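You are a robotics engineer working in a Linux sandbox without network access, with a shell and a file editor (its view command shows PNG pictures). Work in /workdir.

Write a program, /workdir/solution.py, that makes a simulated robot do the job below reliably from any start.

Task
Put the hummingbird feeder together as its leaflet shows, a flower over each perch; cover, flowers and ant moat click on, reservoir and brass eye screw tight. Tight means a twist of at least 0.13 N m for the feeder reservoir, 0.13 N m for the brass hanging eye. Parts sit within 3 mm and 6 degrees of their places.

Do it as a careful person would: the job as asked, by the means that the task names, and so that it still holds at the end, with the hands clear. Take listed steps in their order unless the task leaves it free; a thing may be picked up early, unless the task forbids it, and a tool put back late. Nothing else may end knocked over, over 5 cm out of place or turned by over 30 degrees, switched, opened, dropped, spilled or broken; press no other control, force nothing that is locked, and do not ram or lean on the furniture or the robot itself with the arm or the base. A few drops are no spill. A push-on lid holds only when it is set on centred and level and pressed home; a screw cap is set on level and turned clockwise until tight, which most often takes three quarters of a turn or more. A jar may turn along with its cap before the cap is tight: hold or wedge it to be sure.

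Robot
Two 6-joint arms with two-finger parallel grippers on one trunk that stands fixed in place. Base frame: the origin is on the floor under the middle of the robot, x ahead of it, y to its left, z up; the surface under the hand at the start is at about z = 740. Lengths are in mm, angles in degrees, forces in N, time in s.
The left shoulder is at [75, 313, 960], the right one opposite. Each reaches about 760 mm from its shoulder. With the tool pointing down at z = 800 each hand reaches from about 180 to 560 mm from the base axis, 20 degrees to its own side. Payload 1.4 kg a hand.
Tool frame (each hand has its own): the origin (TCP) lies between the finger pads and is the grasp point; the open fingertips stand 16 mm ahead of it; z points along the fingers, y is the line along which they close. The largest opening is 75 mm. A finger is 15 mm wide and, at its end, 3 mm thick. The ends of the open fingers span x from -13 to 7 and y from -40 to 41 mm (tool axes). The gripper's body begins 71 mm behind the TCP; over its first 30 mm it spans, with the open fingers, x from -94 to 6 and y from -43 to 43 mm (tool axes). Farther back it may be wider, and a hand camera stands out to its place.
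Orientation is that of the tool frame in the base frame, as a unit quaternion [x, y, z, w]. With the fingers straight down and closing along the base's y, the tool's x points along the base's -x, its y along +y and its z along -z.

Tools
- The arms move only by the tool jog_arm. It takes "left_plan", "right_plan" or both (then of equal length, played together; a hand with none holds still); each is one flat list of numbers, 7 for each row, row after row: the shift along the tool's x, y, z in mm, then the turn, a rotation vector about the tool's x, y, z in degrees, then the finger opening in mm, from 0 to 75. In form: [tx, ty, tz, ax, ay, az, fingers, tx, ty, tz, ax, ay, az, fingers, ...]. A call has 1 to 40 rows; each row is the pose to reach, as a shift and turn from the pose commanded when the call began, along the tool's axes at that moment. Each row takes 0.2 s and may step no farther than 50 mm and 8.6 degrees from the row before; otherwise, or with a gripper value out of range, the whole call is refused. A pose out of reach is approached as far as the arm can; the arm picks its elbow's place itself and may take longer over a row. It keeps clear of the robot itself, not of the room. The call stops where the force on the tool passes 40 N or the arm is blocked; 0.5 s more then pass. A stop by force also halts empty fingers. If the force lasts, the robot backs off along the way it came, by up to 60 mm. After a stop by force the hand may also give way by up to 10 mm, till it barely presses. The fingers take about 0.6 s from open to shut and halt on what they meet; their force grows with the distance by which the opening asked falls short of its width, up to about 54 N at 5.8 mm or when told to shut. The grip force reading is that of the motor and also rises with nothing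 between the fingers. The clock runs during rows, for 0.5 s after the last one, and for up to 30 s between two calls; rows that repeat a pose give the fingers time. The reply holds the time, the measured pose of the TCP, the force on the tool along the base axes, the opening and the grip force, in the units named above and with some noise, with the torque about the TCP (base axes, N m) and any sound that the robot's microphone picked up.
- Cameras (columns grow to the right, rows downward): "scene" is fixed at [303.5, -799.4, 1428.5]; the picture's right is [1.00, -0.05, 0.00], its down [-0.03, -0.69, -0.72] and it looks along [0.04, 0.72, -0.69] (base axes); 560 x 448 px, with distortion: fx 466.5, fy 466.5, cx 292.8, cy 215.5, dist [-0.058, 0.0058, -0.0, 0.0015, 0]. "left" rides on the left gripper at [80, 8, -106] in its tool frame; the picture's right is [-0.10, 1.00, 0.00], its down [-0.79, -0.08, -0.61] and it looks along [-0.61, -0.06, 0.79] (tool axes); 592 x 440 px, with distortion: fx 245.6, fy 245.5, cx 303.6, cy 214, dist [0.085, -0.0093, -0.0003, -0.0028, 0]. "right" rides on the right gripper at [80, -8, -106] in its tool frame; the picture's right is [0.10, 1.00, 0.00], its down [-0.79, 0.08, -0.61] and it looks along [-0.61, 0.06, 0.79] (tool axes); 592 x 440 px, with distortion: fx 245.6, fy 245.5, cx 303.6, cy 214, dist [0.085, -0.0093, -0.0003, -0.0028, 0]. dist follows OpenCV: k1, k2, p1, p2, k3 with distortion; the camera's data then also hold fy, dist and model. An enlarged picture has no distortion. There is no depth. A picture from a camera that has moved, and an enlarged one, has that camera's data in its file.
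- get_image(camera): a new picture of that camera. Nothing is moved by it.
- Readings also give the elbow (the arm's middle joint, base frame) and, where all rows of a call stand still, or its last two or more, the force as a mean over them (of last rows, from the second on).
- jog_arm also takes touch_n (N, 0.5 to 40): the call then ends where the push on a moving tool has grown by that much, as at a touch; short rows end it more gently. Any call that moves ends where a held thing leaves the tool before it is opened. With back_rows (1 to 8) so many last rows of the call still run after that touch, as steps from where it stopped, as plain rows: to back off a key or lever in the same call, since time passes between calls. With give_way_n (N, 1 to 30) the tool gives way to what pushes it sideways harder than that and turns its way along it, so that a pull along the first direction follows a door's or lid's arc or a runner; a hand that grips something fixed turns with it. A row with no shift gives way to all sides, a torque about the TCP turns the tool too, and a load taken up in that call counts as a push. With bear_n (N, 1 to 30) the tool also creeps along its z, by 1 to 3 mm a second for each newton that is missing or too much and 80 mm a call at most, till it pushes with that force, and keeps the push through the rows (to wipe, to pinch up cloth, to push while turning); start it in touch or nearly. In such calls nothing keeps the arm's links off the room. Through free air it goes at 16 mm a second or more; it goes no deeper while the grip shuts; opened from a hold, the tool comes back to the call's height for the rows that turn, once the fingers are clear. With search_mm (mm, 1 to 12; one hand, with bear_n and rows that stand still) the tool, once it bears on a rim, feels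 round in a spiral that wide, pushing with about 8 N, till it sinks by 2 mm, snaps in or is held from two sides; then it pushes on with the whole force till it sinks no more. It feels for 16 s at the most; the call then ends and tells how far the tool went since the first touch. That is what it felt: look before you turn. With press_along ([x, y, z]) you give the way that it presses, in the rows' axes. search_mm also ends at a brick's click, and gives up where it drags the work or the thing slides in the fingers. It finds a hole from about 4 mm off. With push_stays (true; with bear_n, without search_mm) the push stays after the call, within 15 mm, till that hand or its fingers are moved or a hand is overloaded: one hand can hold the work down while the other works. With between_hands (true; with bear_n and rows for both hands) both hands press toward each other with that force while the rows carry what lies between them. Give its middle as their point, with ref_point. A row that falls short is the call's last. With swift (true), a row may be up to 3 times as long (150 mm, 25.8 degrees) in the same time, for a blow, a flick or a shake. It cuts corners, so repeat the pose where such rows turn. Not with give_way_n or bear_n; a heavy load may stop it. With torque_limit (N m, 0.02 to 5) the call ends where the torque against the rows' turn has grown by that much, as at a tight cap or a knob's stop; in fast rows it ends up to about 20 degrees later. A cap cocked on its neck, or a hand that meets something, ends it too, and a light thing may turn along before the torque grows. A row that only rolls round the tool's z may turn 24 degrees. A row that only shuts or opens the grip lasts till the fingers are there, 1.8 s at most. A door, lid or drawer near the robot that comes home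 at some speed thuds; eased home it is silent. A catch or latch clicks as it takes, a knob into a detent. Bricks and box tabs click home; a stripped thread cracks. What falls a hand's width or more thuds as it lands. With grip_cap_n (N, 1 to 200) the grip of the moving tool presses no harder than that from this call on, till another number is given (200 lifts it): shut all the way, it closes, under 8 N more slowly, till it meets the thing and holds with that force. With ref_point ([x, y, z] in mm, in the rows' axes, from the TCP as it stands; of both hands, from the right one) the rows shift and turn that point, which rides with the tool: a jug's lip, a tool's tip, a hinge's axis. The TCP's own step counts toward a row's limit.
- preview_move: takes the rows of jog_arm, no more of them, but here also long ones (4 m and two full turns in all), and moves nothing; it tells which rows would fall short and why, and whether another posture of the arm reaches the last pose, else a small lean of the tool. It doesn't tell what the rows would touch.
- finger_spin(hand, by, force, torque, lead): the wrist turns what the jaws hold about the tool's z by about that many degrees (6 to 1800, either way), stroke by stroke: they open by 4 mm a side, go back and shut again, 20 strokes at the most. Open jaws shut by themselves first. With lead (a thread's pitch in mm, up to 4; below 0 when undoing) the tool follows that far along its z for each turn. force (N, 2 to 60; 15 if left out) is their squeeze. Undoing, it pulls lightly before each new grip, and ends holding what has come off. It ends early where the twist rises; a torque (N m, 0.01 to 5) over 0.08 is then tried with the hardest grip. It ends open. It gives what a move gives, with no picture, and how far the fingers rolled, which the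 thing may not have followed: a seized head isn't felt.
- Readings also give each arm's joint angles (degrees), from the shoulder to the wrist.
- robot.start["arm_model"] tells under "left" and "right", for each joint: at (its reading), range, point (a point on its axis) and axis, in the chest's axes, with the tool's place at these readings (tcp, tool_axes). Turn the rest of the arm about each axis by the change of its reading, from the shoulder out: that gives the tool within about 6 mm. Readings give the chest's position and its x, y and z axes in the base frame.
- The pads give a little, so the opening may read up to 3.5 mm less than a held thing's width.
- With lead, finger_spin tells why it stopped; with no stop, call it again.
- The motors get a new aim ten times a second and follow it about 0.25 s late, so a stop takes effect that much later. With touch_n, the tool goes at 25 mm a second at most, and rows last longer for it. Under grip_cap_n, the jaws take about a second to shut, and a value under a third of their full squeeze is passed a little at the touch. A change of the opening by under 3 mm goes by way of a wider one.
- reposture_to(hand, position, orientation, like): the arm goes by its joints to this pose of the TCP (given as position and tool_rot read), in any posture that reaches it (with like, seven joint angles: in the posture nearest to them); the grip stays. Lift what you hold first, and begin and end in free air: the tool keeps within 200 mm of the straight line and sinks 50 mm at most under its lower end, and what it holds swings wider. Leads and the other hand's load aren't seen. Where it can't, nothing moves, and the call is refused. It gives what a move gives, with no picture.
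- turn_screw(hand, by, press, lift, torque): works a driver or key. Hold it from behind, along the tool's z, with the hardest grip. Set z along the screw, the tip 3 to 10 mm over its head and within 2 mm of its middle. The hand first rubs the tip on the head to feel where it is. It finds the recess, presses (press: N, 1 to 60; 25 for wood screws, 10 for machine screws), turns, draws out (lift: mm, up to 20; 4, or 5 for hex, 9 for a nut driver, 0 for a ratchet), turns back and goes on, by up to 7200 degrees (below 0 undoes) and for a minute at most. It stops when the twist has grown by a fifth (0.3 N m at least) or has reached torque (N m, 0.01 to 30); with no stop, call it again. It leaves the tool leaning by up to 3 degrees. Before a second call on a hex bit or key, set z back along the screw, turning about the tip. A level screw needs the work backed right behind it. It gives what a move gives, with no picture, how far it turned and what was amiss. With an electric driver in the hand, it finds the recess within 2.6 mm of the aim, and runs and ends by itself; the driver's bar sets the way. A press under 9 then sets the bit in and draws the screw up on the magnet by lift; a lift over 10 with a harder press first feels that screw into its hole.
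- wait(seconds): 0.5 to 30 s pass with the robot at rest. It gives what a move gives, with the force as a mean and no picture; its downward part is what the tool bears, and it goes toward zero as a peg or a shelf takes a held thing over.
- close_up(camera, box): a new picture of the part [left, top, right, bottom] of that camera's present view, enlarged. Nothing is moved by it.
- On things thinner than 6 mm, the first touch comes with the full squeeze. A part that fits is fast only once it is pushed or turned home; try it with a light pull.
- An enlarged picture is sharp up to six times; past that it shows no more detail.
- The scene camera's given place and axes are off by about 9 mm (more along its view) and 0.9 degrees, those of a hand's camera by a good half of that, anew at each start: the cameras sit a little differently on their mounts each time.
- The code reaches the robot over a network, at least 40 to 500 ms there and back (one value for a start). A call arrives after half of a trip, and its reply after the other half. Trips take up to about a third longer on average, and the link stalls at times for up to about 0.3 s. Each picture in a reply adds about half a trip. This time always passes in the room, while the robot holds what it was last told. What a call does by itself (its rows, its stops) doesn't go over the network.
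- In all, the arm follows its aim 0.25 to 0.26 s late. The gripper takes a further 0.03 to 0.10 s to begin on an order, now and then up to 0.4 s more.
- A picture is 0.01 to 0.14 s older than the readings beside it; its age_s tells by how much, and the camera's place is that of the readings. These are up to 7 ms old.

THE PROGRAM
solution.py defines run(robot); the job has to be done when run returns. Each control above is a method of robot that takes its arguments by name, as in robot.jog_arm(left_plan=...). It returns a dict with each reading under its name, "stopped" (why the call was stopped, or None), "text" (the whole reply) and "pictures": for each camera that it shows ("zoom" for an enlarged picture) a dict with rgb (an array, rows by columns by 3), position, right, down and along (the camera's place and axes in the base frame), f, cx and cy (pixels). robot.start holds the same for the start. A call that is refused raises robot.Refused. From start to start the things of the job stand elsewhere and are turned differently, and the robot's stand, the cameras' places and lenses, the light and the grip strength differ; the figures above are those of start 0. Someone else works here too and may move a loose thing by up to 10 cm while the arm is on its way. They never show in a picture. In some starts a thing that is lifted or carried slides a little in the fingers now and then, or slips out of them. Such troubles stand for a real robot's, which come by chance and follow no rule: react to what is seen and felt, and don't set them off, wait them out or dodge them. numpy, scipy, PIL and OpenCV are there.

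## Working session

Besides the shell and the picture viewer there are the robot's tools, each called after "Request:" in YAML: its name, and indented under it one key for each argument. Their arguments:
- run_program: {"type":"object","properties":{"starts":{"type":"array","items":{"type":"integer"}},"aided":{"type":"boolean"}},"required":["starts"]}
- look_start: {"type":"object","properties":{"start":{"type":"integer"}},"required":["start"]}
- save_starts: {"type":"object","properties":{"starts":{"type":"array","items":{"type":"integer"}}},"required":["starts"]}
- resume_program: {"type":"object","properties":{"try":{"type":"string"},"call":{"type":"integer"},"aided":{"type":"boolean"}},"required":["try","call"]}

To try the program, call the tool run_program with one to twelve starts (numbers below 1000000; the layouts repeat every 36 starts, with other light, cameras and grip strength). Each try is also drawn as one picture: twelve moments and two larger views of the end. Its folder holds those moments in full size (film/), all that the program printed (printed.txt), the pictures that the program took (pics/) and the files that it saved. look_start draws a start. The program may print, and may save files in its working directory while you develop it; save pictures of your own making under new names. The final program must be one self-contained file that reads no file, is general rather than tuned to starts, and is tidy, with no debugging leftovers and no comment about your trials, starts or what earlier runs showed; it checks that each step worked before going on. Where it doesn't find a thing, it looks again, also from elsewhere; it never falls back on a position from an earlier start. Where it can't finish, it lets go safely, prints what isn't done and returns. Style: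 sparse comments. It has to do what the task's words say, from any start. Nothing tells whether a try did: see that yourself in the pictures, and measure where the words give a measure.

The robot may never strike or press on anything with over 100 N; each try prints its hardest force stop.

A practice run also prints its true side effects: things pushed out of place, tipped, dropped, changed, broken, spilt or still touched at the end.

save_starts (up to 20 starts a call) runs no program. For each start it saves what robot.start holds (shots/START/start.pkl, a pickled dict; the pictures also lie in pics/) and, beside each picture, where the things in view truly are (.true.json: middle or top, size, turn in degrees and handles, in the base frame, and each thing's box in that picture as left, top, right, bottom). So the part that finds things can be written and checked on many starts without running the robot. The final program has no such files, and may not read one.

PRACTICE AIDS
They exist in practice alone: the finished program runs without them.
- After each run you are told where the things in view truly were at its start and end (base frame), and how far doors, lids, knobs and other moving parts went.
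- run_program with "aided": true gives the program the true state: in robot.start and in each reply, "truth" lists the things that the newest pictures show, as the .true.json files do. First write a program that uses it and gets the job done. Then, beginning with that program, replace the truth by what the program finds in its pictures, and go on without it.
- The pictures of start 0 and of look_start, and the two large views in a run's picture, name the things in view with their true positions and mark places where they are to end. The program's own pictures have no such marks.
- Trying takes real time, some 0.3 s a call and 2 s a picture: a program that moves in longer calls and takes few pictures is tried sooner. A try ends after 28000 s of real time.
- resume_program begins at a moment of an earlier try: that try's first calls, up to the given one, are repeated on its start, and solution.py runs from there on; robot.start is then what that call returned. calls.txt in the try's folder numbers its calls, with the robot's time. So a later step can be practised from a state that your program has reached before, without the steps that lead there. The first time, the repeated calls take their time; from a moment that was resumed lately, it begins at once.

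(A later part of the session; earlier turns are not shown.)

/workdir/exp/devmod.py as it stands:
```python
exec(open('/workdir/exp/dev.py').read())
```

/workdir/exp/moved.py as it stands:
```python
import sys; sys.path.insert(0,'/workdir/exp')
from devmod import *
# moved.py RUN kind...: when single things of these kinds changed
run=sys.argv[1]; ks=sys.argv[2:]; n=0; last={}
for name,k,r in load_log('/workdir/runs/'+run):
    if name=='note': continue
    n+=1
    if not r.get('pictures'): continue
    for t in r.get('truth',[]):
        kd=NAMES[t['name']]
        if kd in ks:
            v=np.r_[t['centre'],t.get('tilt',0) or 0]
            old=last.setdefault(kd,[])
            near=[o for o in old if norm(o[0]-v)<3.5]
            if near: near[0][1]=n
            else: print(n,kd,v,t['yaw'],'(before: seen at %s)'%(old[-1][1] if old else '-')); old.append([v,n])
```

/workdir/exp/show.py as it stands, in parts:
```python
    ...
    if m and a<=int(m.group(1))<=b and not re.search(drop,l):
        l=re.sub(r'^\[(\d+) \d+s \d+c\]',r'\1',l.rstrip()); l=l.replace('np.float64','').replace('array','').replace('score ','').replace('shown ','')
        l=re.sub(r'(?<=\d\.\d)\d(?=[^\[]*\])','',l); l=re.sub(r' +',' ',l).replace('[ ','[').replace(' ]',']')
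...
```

View /workdir/runs/049_start72/film.png

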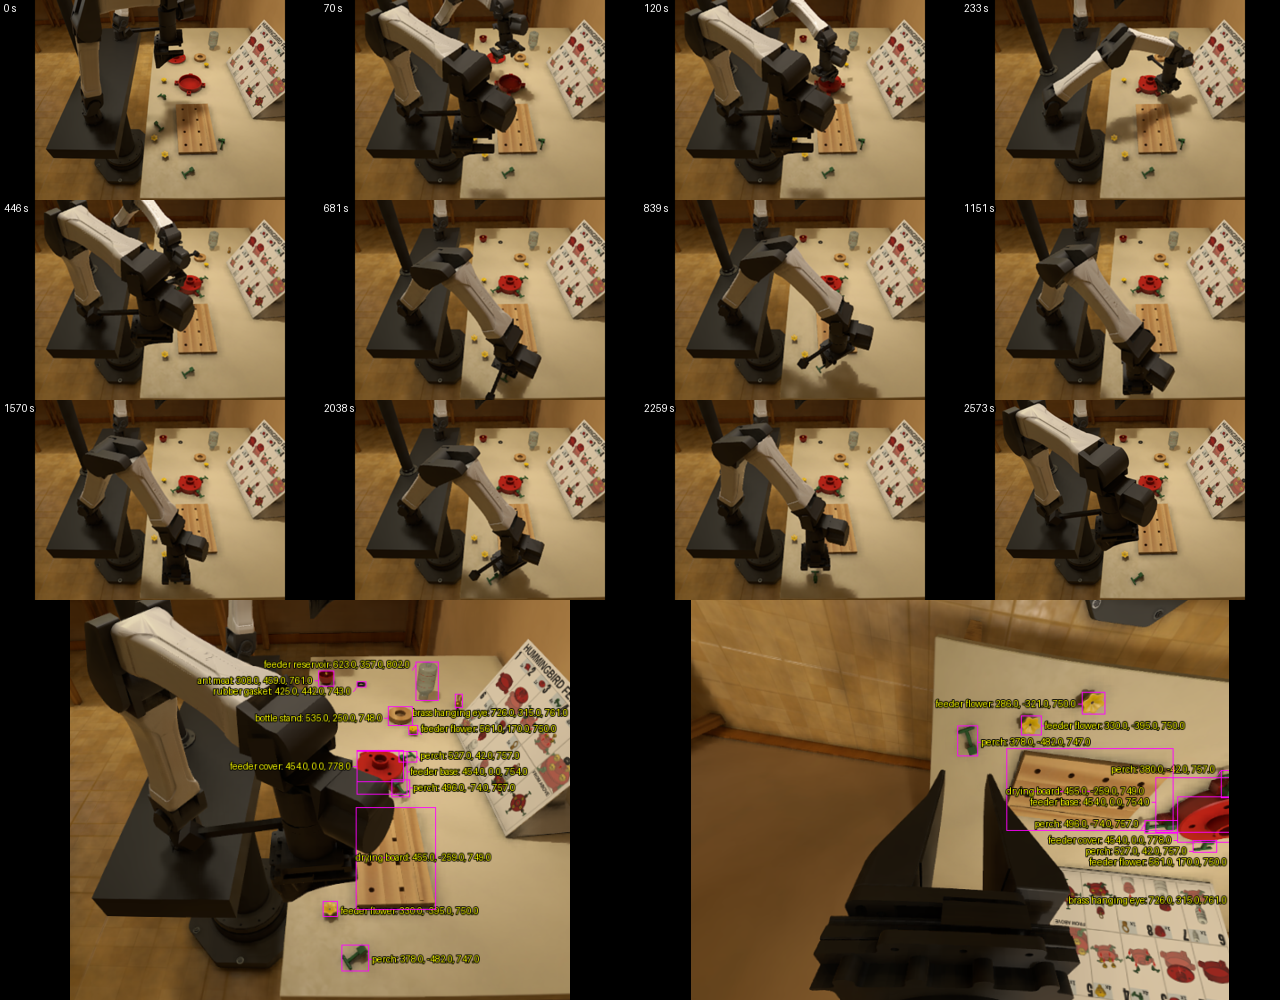

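```bash
cd /workdir && grep -c "no goal" runs/04[89]*/say.txt | tr '\n' ' '; echo; grep "plan \|TROUBLE\|no goal\|gripped\|did not arrive\|=====\|make room\|move base\|set down\|peck\|home?\|HEARD" runs/049_start58/say.txt | cut -c1-150 | sed 's/np.float64//g; s/ [0-9]*s [0-9]*c\]/]/' | awk '/peck/{p++; next} {if(p){print "   pecks",p; p=0} print}' | grep -v "gripped 1[23]\.. of 14\|set down" | head -130
```

```text
runs/048_start20/say.txt:2 runs/048_start21/say.txt:15 runs/048_start22/say.txt:0 runs/048_start23/say.txt:0 runs/048_start24/say.txt:0 runs/048_start25/say.txt:1 runs/048_start26/say.txt:4 runs/048_start27/say.txt:1 runs/048_start28/say.txt:1 runs/048_start29/say.txt:1 runs/048_start30/say.txt:3 runs/048_start31/say.txt:0 runs/049_start26/say.txt:1 runs/049_start29/say.txt:0 runs/049_start31/say.txt:2 runs/049_start57/say.txt:0 runs/049_start58/say.txt:6 runs/049_start66/say.txt:4 runs/049_start72/say.txt:70 runs/049_start85/say.txt:3 runs/049_start86/say.txt:2 runs/049_start87/say.txt:1 runs/049_start89/say.txt:1 runs/049_start90/say.txt:0 
[78] ===== cover
[81] plan cover [359. 296. 757.] tilt 0 cost 0.5 left lean 0 w 42 open 64 tool 0 > 0  d 7 
[94] gripped 41.0 of 42.0
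   pecks 1
[114] HEARD snap
[120] ===== perch
[124] plan perch [461. -29. 747.] tilt 171 cost 54.1 right lean -170 w 14 open 23 tool 1 > 18 VIA [ 313. -378.] d 15 
[137] did not arrive [ 2.83  2.3   3.89 -0.21 -0.67 -0.13]
[141] plan perch [456. -31. 751.] tilt 171 cost 53.5 right lean -170 w 14 open 36 tool 19 > 2 VIA [ 313. -352.] d 15 
[169] plan perch [ 299. -370.  751.] tilt 172 cost 51.2 right lean -170 w 14 open 36 tool 2 > 18 VIA [ 313. -378.] d 15 
[196] plan perch [ 303. -360.  751.] tilt 172 cost 52.3 right lean -170 w 14 open 36 tool 2 > 18 VIA [ 305. -381.] d 15 
[221] plan perch [ 303. -358.  750.] tilt 170 cost 52.4 right lean 160 w 14 open 36 tool 10 > 28 VIA [545. -21.] d 15 
[247] plan perch [544.  -1. 751.] tilt 171 cost 99.6 left lean -160 w 14 open 28 tool 29 > 12 VIA [313. 308.] d 15 
[275] plan perch [297. 290. 751.] tilt 174 cost 48.6 left lean -170 w 14 open 36 tool 5 > 18 VIA [343. 297.] d 15 
[298] TROUBLE the perch could not be taken fetch:155 < fit_part:166 < fit_part:15 < step:385 < assemble:424
[337] ===== perch
[340] plan perch [596.  94. 747.] tilt 23 cost 8.7 left lean -20 w 14 open 36 tool 43 > 20  d 15 
   pecks 4
[394] home? True [-0.46 -0.32  1.2  -0.31 -0.76 -0.02]
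[400] ===== perch
[404] plan perch [601. -72. 746.] tilt 24 cost 24.9 left lean -40 w 14 open 23 tool 46 > 45 VIA [410. 325.] d 16 
[416] did not arrive [-5.49  3.44 -7.38  0.77  1.94 -0.33]
[421] plan perch [601. -72. 746.] tilt 24 cost 26.1 right lean -60 w 14 open 36 tool 36 > 41 VIA [566. -19.] d 12 
[447] plan perch [560.  -4. 746.] tilt 24 cost 5.2 left lean -10 w 14 open 36 tool 34 > 10  d 12 
   pecks 1
[478] home? True [-0.52  1.72 -0.67  0.78  0.31 -0.84]
[484] ===== perch
[488] plan perch [ 282. -214.  746.] tilt 24 cost 6.4 right lean -10 w 14 open 36 tool 34 > 10  d 12 
[501] no goal [0.36  inf] [(0.4), (0.4)]
[515] plan perch [ 300. -227.  747.] tilt 23 cost 5.0 right lean -10 w 14 open 36 tool 33 > 10  d 12 
   pecks 1
[548] home? True [-0.21 -1.38  0.59  0.59 -0.57  1.08]
[554] ===== perch
[558] plan perch [331. 314. 751.] tilt 173 cost 48.6 left lean -170 w 14 open 36 tool 3 > 18 VIA [343. 323.] d 15 
[585] plan perch [329. 301. 751.] tilt 174 cost 49.8 left lean -170 w 14 open 36 tool 5 > 18 VIA [313. 282.] d 15 
[612] plan perch [303. 297. 748.] tilt 16 cost 2.1 left lean 0 w 14 open 36 tool 16 > 0  d 12 
   pecks 11
[743] TROUBLE the perch did not find its hole enter:128 < fit_part:170 < fit_part:15 < step:385 < assemble:424
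[792] ===== perch
[795] plan perch [408. 328. 751.] tilt 173 cost 54.4 left lean 170 w 14 open 36 tool 3 > 18 VIA [305. -49.] d 15 
[825] plan perch [306. -65. 751.] tilt 170 cost 54.2 right lean -170 w 14 open 36 tool 3 > 18 VIA [313. -78.] d 15 
[851] plan perch [299. -62. 748.] tilt 175 cost 55.6 right lean 170 w 14 open 23 tool 5 > 18 VIA [297. -78.] d 15 
[880] plan perch [303. -67. 752.] tilt 176 cost 54.5 left lean 170 w 14 open 36 tool 14 > 2 VIA [343. 297.] d 15 
[910] plan perch [329. 318. 751.] tilt 171 cost 54.0 left lean -170 w 14 open 36 tool 1 > 18 VIA [343. 323.] d 15 
[936] plan perch [330. 304. 747.] tilt 20 cost 8.3 left lean -10 w 14 open 36 tool 10 > 10  d 12 
   pecks 11
[1062] TROUBLE the perch did not find its hole enter:128 < fit_part:170 < fit_part:15 < step:385 < assemble:424
[1111] move base [365. 150.] 9.7 for 13.9 []
[1111] plan base [412. 116. 767.] tilt 0 cost 0.5 left lean 0 w 42 open 64 tool 0 > 0  d 7 
[1123] gripped 40.0 of 42.0
[1137] ===== perch
[1140] plan perch [409. 330. 752.] tilt 172 cost 50.5 left lean -170 w 14 open 36 tool 18 > 2 VIA [343. 342.] d 15 
[1165] plan perch [330. 353. 752.] tilt 175 cost 49.6 left lean 170 w 14 open 36 tool 15 > 2 VIA [343. 368.] d 15 
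[1191] plan perch [326. 348. 748.] tilt 19 cost 3.0 left lean 0 w 14 open 36 tool 19 > 0  d 15 
[1201] plan perch [327. 347. 751.] tilt 172 cost 52.6 left lean -160 w 14 open 36 tool 12 > 28 VIA [530.  41.] d 15 
[1229] plan perch [528.  22. 745.] tilt 7 cost 15.1 left lean -30 w 14 open 36 tool 23 > 7 VIA [335. 370.] d 12 
[1252] plan perch [527.  20. 752.] tilt 172 cost 57.7 left lean -150 w 14 open 36 tool 22 > 38 VIA [335. 371.] d 15 
[1283] plan perch [403. 402. 748.] tilt 25 cost 3.6 left lean 0 w 14 open 36 tool 25 > 0  d 15 
   pecks 11
[1420] TROUBLE the perch did not find its hole enter:128 < fit_part:170 < fit_part:15 < step:385 < assemble:424
[1469] ===== perch
[1472] plan perch [297. 327. 747.] tilt 24 cost 9.6 left lean 0 w 14 open 36 tool 24 > 0  d 15 
[1483] gripped 7.0 of 14.0
[1490] plan perch [297. 324. 749.] tilt 13 cost 12.1 left lean 0 w 14 open 36 tool 13 > 0  d 12 
[1505] no goal [4.05] [(-0.7)]
[1517] plan perch [298. 323. 748.] tilt 17 cost 18.6 left lean 20 w 14 open 36 tool 6 > 3 VIA [363. 333.] d 12 
[1542] plan perch [346. 341. 751.] tilt 172 cost 56.2 left lean -170 w 14 open 36 tool 2 > 18 VIA [358. 353.] d 15 
[1567] plan perch [344. 332. 752.] tilt 172 cost 57.2 left lean -170 w 14 open 36 tool 4 > 18 VIA [358. 327.] d 15 
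[1594] plan perch [347. 342. 750.] tilt 11 cost 8.5 left lean 0 w 14 open 36 tool 11 > 0  d 15 
[1605] gripped 6.8 of 14.0
[1610] plan perch [347. 344. 749.] tilt 17 cost 13.0 left lean -20 w 14 open 36 tool 36 > 20  d 15 
   pecks 11
[1754] TROUBLE the perch did not find its hole enter:128 < fit_part:170 < fit_part:15 < step:385 < assemble:424
[1803] ===== perch
[1806] plan perch [303. 283. 751.] tilt 175 cost 51.7 left lean -170 w 14 open 36 tool 5 > 18 VIA [358. 308.] d 15 
[1833] plan perch [346. 291. 748.] tilt 17 cost 5.0 left lean 0 w 14 open 36 tool 17 > 0  d 12 
[1845] gripped 6.9 of 14.0
[1850] plan perch [344. 290. 746.] tilt 14 cost 9.4 left lean 0 w 14 open 36 tool 14 > 0  d 12 
   pecks 1
[1888] home? True [-1.79  0.74  5.26  0.12  0.47 -0.38]
   pecks 1
[1913] home? True [-1.73  1.45  4.21  2.01  1.2  -0.79]
   pecks 1
[1939] home? True [-5.01  2.33  3.77  0.49  0.74 -0.36]
[1946] TROUBLE the perch is not on its seat check_fit:201 < fit_part:187 < fit_part:15 < step:385 < assemble:424
[1985] ===== perch
[1988] plan perch [337. 182. 747.] tilt 24 cost 14.0 left lean 0 w 14 open 36 tool 24 > 0  d 12 
[1997] plan perch [336. 186. 751.] tilt 171 cost 62.3 left lean -170 w 14 open 36 tool 19 > 2 VIA [313. 293.] d 15 
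[2025] plan perch [297. 273. 751.] tilt 173 cost 59.4 left lean -170 w 14 open 36 tool 3 > 18 VIA [358. 282.] d 15 
[2052] plan perch [347. 299. 751.] tilt 171 cost 59.4 left lean -170 w 14 open 36 tool 5 > 18 VIA [363. 303.] d 15 
[2078] plan perch [340. 288. 751.] tilt 172 cost 59.9 left lean -170 w 14 open 36 tool 2 > 18 VIA [363. 287.] d 15 
[2105] plan perch [343. 298. 748.] tilt 21 cost 12.3 left lean 0 w 14 open 36 tool 21 > 0  d 12 
[2114] plan perch [340. 300. 752.] tilt 178 cost 60.7 left lean -170 w 14 open 36 tool 8 > 18 VIA [313. 267.] d 15 
[2134] TROUBLE the perch could not be taken fetch:155 < fit_part:166 < fit_part:15 < step:385 < assemble:424
[2173] move base [365. 125.] 10.3 for 11.0 []
[2173] plan base [396.  91. 767.] tilt 0 cost 0.6 left lean 0 w 42 open 64 tool 0 > 0  d 7 
[2185] gripped 39.9 of 42.0
[2199] ===== perch
[2202] plan perch [302. 283. 747.] tilt 24 cost 4.1 left lean 0 w 14 open 36 tool 24 > 0  d 12 
[2216] no goal [0.01] [(0.5)]
[2228] plan perch [292. 323. 752.] tilt 178 cost 50.9 left lean -170 w 14 open 36 tool 8 > 18 VIA [363. 332.] d 15 
[2255] plan perch [347. 343. 744.] tilt 17 cost 4.3 left lean 0 w 14 open 36 tool 17 > 0  d 15 
   pecks 1
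[2294] home? True [-5.06  1.4   4.21  0.53  1.54  0.76]
   pecks 1
[2314] home? True [-5.21  3.65  3.97  0.66  0.75  0.04]
   pecks 1
[2340] home? True [-5.61  3.49  3.86  0.28  0.9   0.35]
[2347] TROUBLE the perch is not on its seat check_fit:201 < fit_part:187 < fit_part:15 < step:385 < assemble:424
[2386] ===== perch
[2389] plan perch [257. 129. 746.] tilt 27 cost 21.0 right lean 30 w 14 open 36 tool 5 > 7 VIA [ 290. -215.] d 15 
[2394] plan perch [256. 133. 747.] tilt 30 cost 19.2 right lean 40 w 14 open 36 tool 11 > 17 VIA [ 290. -215.] d 12 
[2404] gripped 7.1 of 14.0
[2410] plan perch [255. 128. 746.] tilt 23 cost 21.3 left lean 30 w 14 open 36 tool 11 > 7 VIA [365. 340.] d 12 
[2437] plan perch [347. 337. 747.] tilt 22 cost 10.0 left lean 0 w 14 open 36 tool 22 > 0  d 12 
[2452] no goal [4.29] [(0.1)]
[2465] plan perch [337. 339. 748.] tilt 19 cost 9.7 left lean 0 w 14 open 36 tool 19 > 0  d 12 
[2479] no goal [4.42] [(0.6)]
[2492] plan perch [327. 338. 744.] tilt 14 cost 9.4 left lean 0 w 14 open 36 tool 14 > 0  d 12 
[2505] no goal [4.22] [(-0.8)]
[2517] plan perch [309. 339. 747.] tilt 22 cost 19.6 left lean 20 w 14 open 36 tool 2 > 3 VIA [305. 340.] d 12 
[2539] TROUBLE the perch could not be taken fetch:155 < fit_part:166 < fit_part:15 < step:385 < assemble:424
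[2578] ===== perch
[2581] plan perch [301. 320. 751.] tilt 173 cost 56.0 left lean -170 w 14 open 36 tool 3 > 18 VIA [363. 332.] d 15 
[2606] plan perch [348. 340. 748.] tilt 20 cost 11.1 left lean 0 w 14 open 36 tool 20 > 0  d 12 
[2615] plan perch [345. 342. 752.] tilt 175 cost 57.9 left lean -170 w 14 open 36 tool 5 > 18 VIA [358. 353.] d 15 
[2641] plan perch [542.  17. 751.] tilt 171 cost 64.2 right lean -160 w 14 open 23 tool 29 > 12 VIA [ 305. -199.] d 15 SKEW [ -0.  -0. -15.
[2671] plan perch [ 300. -219.  751.] tilt 172 cost 54.6 right lean -170 w 14 open 36 tool 2 > 18 VIA [ 318. -372.] d 15 
[2697] plan perch [ 301. -384.  751.] tilt 172 cost 54.8 right lean -170 w 14 open 36 tool 2 > 18 VIA [ 313. -393.] d 15 
[2724] plan perch [ 304. -376.  751.] tilt 171 cost 55.2 right lean -170 w 14 open 36 tool 2 > 18 VIA [ 313. -202.] d 15 
```

```bash
cd /workdir && python3 exp/moved.py 049_start58 reservoir; python3 exp/moved.py 049_start90 eye;  a=$(grep -n "TEST lay" runs/049_start90/say.txt | head -1 | cut -d: -f1); sed -n "$a,\$p" runs/049_start90/say.txt | grep "plan \|TROUBLE\|no goal\|gripped\|did not arrive\|set down\|held\|route\|HEARD" | cut -c1-230; for s in 26 89 57 86; do echo $s;  a=$(grep -n "TEST lay" runs/049_start$s/say.txt | head -1 | cut -d: -f1); sed -n "$a,\$p" runs/049_start$s/say.txt | grep "plan \|TROUBLE\|no goal\|gripped\|did not arrive" | cut -c1-150; done
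```

```text
6 reservoir [416. 552. 802.   0.] -88.0 (before: seen at -)
1273 reservoir [420. 554. 803.   3.] -88.0 (before: seen at 1268)
1283 reservoir [511. 607. 768.  90.] -62.0 (before: seen at 1273)
6 eye [508. 419. 761.   0.] 109.0 (before: seen at -)
1018 eye [506. 418. 800.   1.] 109.0 (before: seen at 1015)
1022 eye [323. 294. 792.  52.] 179.0 (before: seen at 1018)
1030 eye [328. 310. 746. 103.] 177.0 (before: seen at 1022)
1043 eye [331. 310. 791. 102.] 179.0 (before: seen at 1040)
1053 eye [302. 331. 746. 103.] -101.0 (before: seen at 1043)
1103 eye [303. 331. 792. 103.] -101.0 (before: seen at 1100)
1106 eye [312. 295. 780. 103.] -153.0 (before: seen at 1103)
1115 eye [311. 296. 746. 103.] -153.0 (before: seen at 1106)
1183 eye [308. 295. 792. 103.] -149.0 (before: seen at 1180)
1186 eye [329. 294. 779. 104.] -25.0 (before: seen at 1183)
1195 eye [322. 293. 746. 103.] -25.0 (before: seen at 1186)
1212 eye [326. 300. 746. 103.] -16.0 (before: seen at 1203)
1227 eye [327. 300. 793. 103.] -16.0 (before: seen at 1224)
1232 eye [248. 269. 777. 102.] -157.0 (before: seen at 1227)
1243 eye [248. 269. 746. 103.] -157.0 (before: seen at 1232)
1261 eye [249. 268. 791. 103.] -158.0 (before: seen at 1258)
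1273 eye [327. 295. 746. 103.] -127.0 (before: seen at 1261)
1339 eye [330. 292. 788. 103.] -133.0 (before: seen at 1336)
1342 eye [324. 296. 779. 101.] -36.0 (before: seen at 1339)
1381 eye [326. 297. 790. 103.] -29.0 (before: seen at 1342)
1386 eye [222. 243. 780. 100.] -178.0 (before: seen at 1381)
1397 eye [222. 240. 746. 103.] -177.0 (before: seen at 1386)
1415 eye [223. 240. 793. 103.] -178.0 (before: seen at 1412)
1419 eye [330. 299. 778. 103.] -53.0 (before: seen at 1415)
1442 eye [328. 294. 790. 102.] -55.0 (before: seen at 1419)
1446 eye [218. 240. 777. 102.] -179.0 (before: seen at 1442)
[1004 1087s 107c] plan eye [514. 420. 761.] tilt 0 cost 4.9 left lean -20 w 28.3 open 50.3 tool 20 > 32  d 9 
[1016 1097s 108c] gripped 27.4 of 28.3
[1018 1099s 108c] fit held eye score 0.95 shown 0.88 [ 0.46 -0.83 -0.92  0.76 -0.05 -0.25]
[1022 1102s 108c] fit held eye score 0.96 shown 0.88 [-0.02  0.03 -0.13  0.22 -0.31  0.42]
[1024 1105s 108c] set down eye [335. 279.] [-2.81 -0.09 -1.07 -0.22  1.16 -0.02] [-1.   0.2  2.3]
[1030 1112s 111c] plan eye [334. 311. 747.] tilt 103 cost 33.3 left lean 100 w 17.7 open 39.7 tool 5 > 5 VIA [346. 311.] d 13 
[1041 1124s 111c] gripped 16.6 of 17.7
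[1043 1126s 111c] fit held eye score 0.98 shown 0.81 [-0.08 -0.65  0.27  0.26  0.58 -0.3 ]
[1044 1128s 111c] TROUBLE the eye slipped out of the fingers call:38 < jump:104 < travel:56 < set_down:92 < set_aside:167 < fetch:152
[1090 1175s 119c] plan eye [308. 332. 747.] tilt 103 cost 32.9 left lean 100 w 17.7 open 39.7 tool 3 > 3 VIA [330. 278.] d 13 
[1101 1186s 120c] gripped 16.8 of 17.7
[1103 1188s 120c] fit held eye score 0.84 shown 0.82 [-0.17 -0.37 -1.02  1.27 -0.12  0.17]
[1106 1190s 120c] fit held eye score 0.80 shown 0.82 [ 0.14 -0.07 -0.23  0.77  0.49  0.23]
[1109 1194s 120c] set down eye [330. 278.] [-4.27  0.55  0.94  0.13  0.77 -0.15] [ 0.1 -0.4  6.8]
[1115 1200s 122c] plan eye [316. 295. 747.] tilt 102 cost 26.7 left lean 60 w 17.7 open 26.7 tool 42 > 36 VIA [320. 303.] d 13 
[1124 1211s 122c] TROUBLE stopped in row 4 (left hand): the force on the tool passed its limit at 40 N (the readings are from after the stop); the commanded pose is now the measured one steer:140 < follow:153 < glide:165 < take:50
[1169 1256s 132c] plan eye [313. 294. 747.] tilt 104 cost 33.8 left lean 100 w 17.7 open 39.7 tool 6 > 6 VIA [343. 313.] d 13 
[1181 1268s 132c] gripped 16.9 of 17.7
[1183 1270s 132c] fit held eye score 0.91 shown 0.82 [ 1.07 -0.24  0.15 -0.43  0.9  -0.43]
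[1186 1273s 132c] fit held eye score 0.96 shown 0.82 [ 0.06 -0.03 -0.04 -0.27  0.1   0.05]
[1189 1277s 132c] set down eye [343. 313.] [-6.16 -0.55  0.15  0.17  0.37 -0.07] [-0.6  0.3  7.8]
[1195 1284s 134c] plan eye [328. 293. 747.] tilt 102 cost 26.9 left lean 60 w 17.7 open 26.7 tool 43 > 36 VIA [335. 303.] d 13 
[1208 1299s 135c] did not arrive [-1.56 -0.13 -4.24 -0.79 -0.52  1.16]
[1212 1303s 137c] plan eye [331. 300. 747.] tilt 104 cost 34.2 left lean 100 w 17.7 open 39.7 tool 6 > 6 VIA [268. 247.] d 13 
[1225 1316s 138c] gripped 17.0 of 17.7
[1227 1318s 138c] fit held eye score 0.97 shown 0.82 [ 0.06 -0.37 -0.47  0.46  0.62 -0.43]
[1232 1323s 138c] fit held eye score 0.83 shown 0.82 [-0.09 -0.29  0.24  0.63  0.15  0.59]
[1235 1328s 138c] set down eye [268. 247.] [-7.86  2.1  -0.19  0.31  1.82  0.11] [0.8 0.8 8.5]
[1243 1337s 141c] plan eye [254. 268. 747.] tilt 103 cost 35.4 left lean 100 w 17.7 open 39.7 tool 5 > 5 VIA [351. 284.] d 13 
[1259 1355s 142c] gripped 16.6 of 17.7
[1261 1356s 142c] fit held eye score 0.85 shown 0.81 [ 2.18 -0.3  -0.42  0.85  0.9   0.09]
[1264 1359s 142c] fit held eye score 0.86 shown 0.80 [ 0.25 -0.13 -0.56  0.31 -0.46  0.5 ]
[1267 1363s 142c] set down eye [351. 284.] [-2.64  0.14  1.22 -0.23  0.42 -0.25] [0.  0.  7.9]
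[1273 1369s 145c] plan eye [334. 296. 747.] tilt 103 cost 28.5 left lean 60 w 17.7 open 26.7 tool 43 > 36 VIA [335. 303.] d 13 
[1274 1373s 145c] route left cost 195 spare 0.2 ends 0.2 [12, 7]
[1282 1381s 145c] TROUBLE stopped in row 4 (left hand): the force on the tool passed its limit at 40 N (the readings are from after the stop); the commanded pose is now the measured one steer:140 < follow:153 < glide:165 < take:50
[1325 1423s 154c] plan eye [334. 293. 747.] tilt 103 cost 36.9 left lean 110 w 17.7 open 39.7 tool 8 > 8 VIA [346. 311.] d 13 
[1337 1435s 154c] gripped 16.8 of 17.7
[1339 1437s 154c] fit held eye score 0.95 shown 0.83 [-0.09 -0.31 -0.28  0.29 -2.4  -0.08]
[1342 1439s 154c] fit held eye score 0.98 shown 0.84 [ 0.15 -0.04 -0.33  0.15 -0.19  0.25]
[1345 1443s 154c] set down eye [346. 311.] [-3.97 -0.98  0.2  -0.18  0.16 -0.01] [0.3 1.9 4.5]
[1351 1449s 156c] plan eye [331. 294. 747.] tilt 104 cost 30.8 left lean 60 w 17.7 open 39.7 tool 44 > 36 VIA [331. 302.] d 13 
[1364 1464s 157c] did not arrive [ 7.85  1.16  0.48  0.72 -1.73  1.68]
[1368 1468s 159c] plan eye [329. 295. 747.] tilt 102 cost 34.6 left lean 110 w 17.7 open 39.7 tool 8 > 8 VIA [231. 215.] d 13 
[1379 1480s 160c] gripped 16.7 of 17.7
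[1381 1481s 160c] fit held eye score 0.97 shown 0.82 [-1.09 -0.52 -0.34  0.55 -1.46 -0.26]
[1386 1486s 161c] fit held eye score 0.99 shown 0.82 [ 0.01 -0.15 -0.06  0.23  0.5   0.34]
[1389 1491s 161c] set down eye [231. 215.] [-3.57  3.26 -0.31  0.27  0.28 -0.21] [-1.1 -0.3 11. ]
[1397 1500s 163c] plan eye [227. 238. 747.] tilt 103 cost 38.1 left lean 110 w 17.7 open 31.7 tool 9 > 9 VIA [351. 306.] d 13 
[1413 1518s 164c] gripped 16.7 of 17.7
[1415 1519s 164c] fit held eye score 0.96 shown 0.83 [ 3.18 -0.39  0.25  0.25  0.73 -0.05]
[1419 1523s 164c] fit held eye score 0.97 shown 0.83 [ 0.03 -0.03 -0.15  0.05 -0.79  0.16]
[1423 1528s 164c] set down eye [351. 306.] [-2.88 -0.11 -0.13 -0.18  0.54  0.09] [0.7 0.1 4.7]
[1429 1534s 167c] plan eye [332. 294. 747.] tilt 102 cost 40.4 left lean 100 w 17.7 open 39.7 tool 3 > 3 VIA [230. 215.] d 13 
[1440 1546s 167c] gripped 16.5 of 17.7
[1442 1547s 167c] fit held eye score 0.97 shown 0.82 [ 0.1  -0.13 -0.38 -0.27  0.38  0.3 ]
[1446 1551s 168c] fit held eye score 0.97 shown 0.81 [ 0.08 -0.27 -0.08  0.15  0.1   0.27]
[1450 1556s 168c] set down eye [230. 215.] [-4.7   3.51  0.22  0.54  0.69  0.04] [-1.5 -0.8 14.1]
[1458 1566s 172c] plan eye [226. 238. 747.] tilt 103 cost 41.9 left lean -110 w 17.7 open 39.7 tool 5 > 5 VIA [337. 276.] d 13 SKEW [-0.  5. 15.]
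[1463 1574s 172c] TROUBLE the left arm fell short steer:140 < follow:153 < glide:165 < take:43 < fetch:148 < fit_part:166
[1510 1620s 183c] plan eye [226. 238. 747.] tilt 103 cost 43.3 left lean 100 w 17.7 open 39.7 tool 5 > 5 VIA [247. 230.] d 13 SKEW [  0.   5. -15.]
[1517 1631s 183c] TROUBLE the left arm fell short steer:140 < follow:153 < glide:165 < take:43 < fetch:148 < fit_part:166
26
[886 1172s 86c] plan eye [296. 394. 760.] tilt 0 cost 4.2 left lean 30 w 28.3 open 50.3 tool 30 > 22  d 9 
[898 1188s 86c] gripped 27.6 of 28.3
[913 1207s 89c] plan eye [469. -43. 746.] tilt 103 cost 33.8 right lean 90 w 17.7 open 39.7 tool 13 > 13 VIA [502. -41.] d 13 
[927 1231s 90c] gripped 17.2 of 17.7
[943 1254s 93c] plan eye [484. -52. 747.] tilt 102 cost 36.1 left lean -100 w 17.7 open 39.7 tool 7 > 7 VIA [328. 292.] d 13 
[957 1280s 93c] did not arrive [ -7.06   6.55 -12.81   1.46   1.08  -0.14]
[962 1288s 96c] plan eye [483. -53. 746.] tilt 102 cost 38.4 left lean -100 w 28.3 open 37.3 tool 6 > 6 VIA [328. 292.] d 14 
[977 1315s 96c] gripped 27.6 of 28.3
[992 1336s 98c] plan eye [318. 308. 746.] tilt 103 cost 26.8 left lean 60 w 17.7 open 26.7 tool 43 > 36 VIA [320. 318.] d 13 
[1005 1354s 99c] gripped 16.9 of 17.7
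[1020 1373s 100c] plan eye [326. 320. 760.] tilt 0 cost 1.3 left lean -10 w 4.7 open 26.7 tool 10 > 10  d 9 
[1031 1387s 100c] gripped 4.1 of 4.7
89
[1058 1325s 116c] plan eye [480.   7. 760.] tilt 0 cost 11.6 right lean -20 w 28.3 open 50.3 tool 20 > 32  d 5 
[1073 1348s 117c] gripped 27.7 of 28.3
[1087 1365s 119c] plan eye [ 396. -288.  747.] tilt 103 cost 34.3 right lean -100 w 17.7 open 39.7 tool 6 > 6 VIA [403. -68.] d 13 
[1100 1379s 119c] gripped 16.8 of 17.7
[1113 1394s 122c] plan eye [392. -50. 747.] tilt 102 cost 27.8 left lean 60 w 17.7 open 26.7 tool 43 > 36 VIA [391. 347.] d 13 
[1127 1412s 122c] gripped 16.9 of 17.7
[1144 1434s 125c] plan eye [515. -34. 746.] tilt 103 cost 28.1 left lean 60 w 17.7 open 26.7 tool 43 > 36 VIA [391. 347.] d 13 
[1161 1454s 125c] gripped 16.8 of 17.7
[1177 1473s 126c] plan eye [390. 346. 760.] tilt 0 cost 2.8 left lean -20 w 28.3 open 50.3 tool 20 > 20  d 9 
[1189 1487s 127c] gripped 27.5 of 28.3
[1418 1835s 146c] TROUBLE the base is not where it was locate:161 < sight:95 < press:216 < secure:235 < step:379 < assemble:424
57
[869 1248s 70c] plan eye [439. 394. 760.] tilt 0 cost 4.0 left lean 30 w 28.3 open 50.3 tool 30 > 22  d 9 
[881 1264s 70c] gripped 27.7 of 28.3
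[895 1283s 72c] plan eye [422. 397. 747.] tilt 103 cost 26.7 left lean 60 w 17.7 open 39.7 tool 43 > 36 VIA [350. 318.] d 13 
[908 1301s 72c] did not arrive [6.55 1.98 1.61 0.66 0.01 0.26]
[913 1308s 75c] plan eye [422. 397. 747.] tilt 101 cost 31.0 left lean 60 w 17.7 open 26.7 tool 41 > 36 VIA [350. 318.] d 13 
[928 1329s 75c] gripped 16.9 of 17.7
[944 1351s 77c] plan eye [349. 320. 760.] tilt 0 cost 1.5 left lean -10 w 28.3 open 50.3 tool 10 > 10  d 9 
[955 1366s 77c] gripped 27.3 of 28.3
86
[1186 1382s 129c] plan eye [417. 155. 760.] tilt 0 cost 5.1 left lean -20 w 28.3 open 50.3 tool 20 > 32  d 9 
[1200 1395s 129c] gripped 27.3 of 28.3
[1214 1410s 132c] plan eye [353. 314. 747.] tilt 102 cost 33.9 left lean 100 w 17.7 open 39.7 tool 6 > 6 VIA [358. 328.] d 13 
[1225 1422s 132c] gripped 16.9 of 17.7
[1239 1438s 135c] plan eye [348. 311. 747.] tilt 103 cost 27.5 left lean 60 w 17.7 open 39.7 tool 43 > 36 VIA [309. 212.] d 13 
[1253 1453s 135c] did not arrive [ 7.44 -0.58  1.3  -0.66 -1.58  0.53]
[1257 1457s 137c] plan eye [346. 308. 746.] tilt 102 cost 33.0 left lean 60 w 17.7 open 26.7 tool 43 > 36 VIA [309. 212.] d 13 
[1268 1470s 137c] did not arrive [ 6.53 -1.    0.46 -0.31 -1.79  0.69]
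[1273 1476s 139c] plan eye [346. 309. 747.] tilt 103 cost 34.2 left lean 100 w 17.7 open 39.7 tool 5 > 5 VIA [306. 185.] d 13 
[1284 1488s 139c] gripped 16.8 of 17.7
[1298 1503s 142c] plan eye [303. 206. 747.] tilt 103 cost 28.1 left lean 60 w 17.7 open 26.7 tool 43 > 36 VIA [309. 212.] d 13 
[1313 1519s 142c] gripped 20.4 of 17.7
[1323 1532s 146c] plan eye [300. 202. 747.] tilt 103 cost 31.1 left lean 60 w 17.7 open 31.7 tool 43 > 36 VIA [309. 212.] d 13 
[1335 1545s 146c] gripped 16.9 of 17.7
[1350 1562s 147c] plan eye [311. 213. 760.] tilt 0 cost 2.3 left lean 10 w 28.3 open 50.3 tool 10 > 9  d 9 
[1362 1573s 148c] gripped 27.4 of 28.3
```

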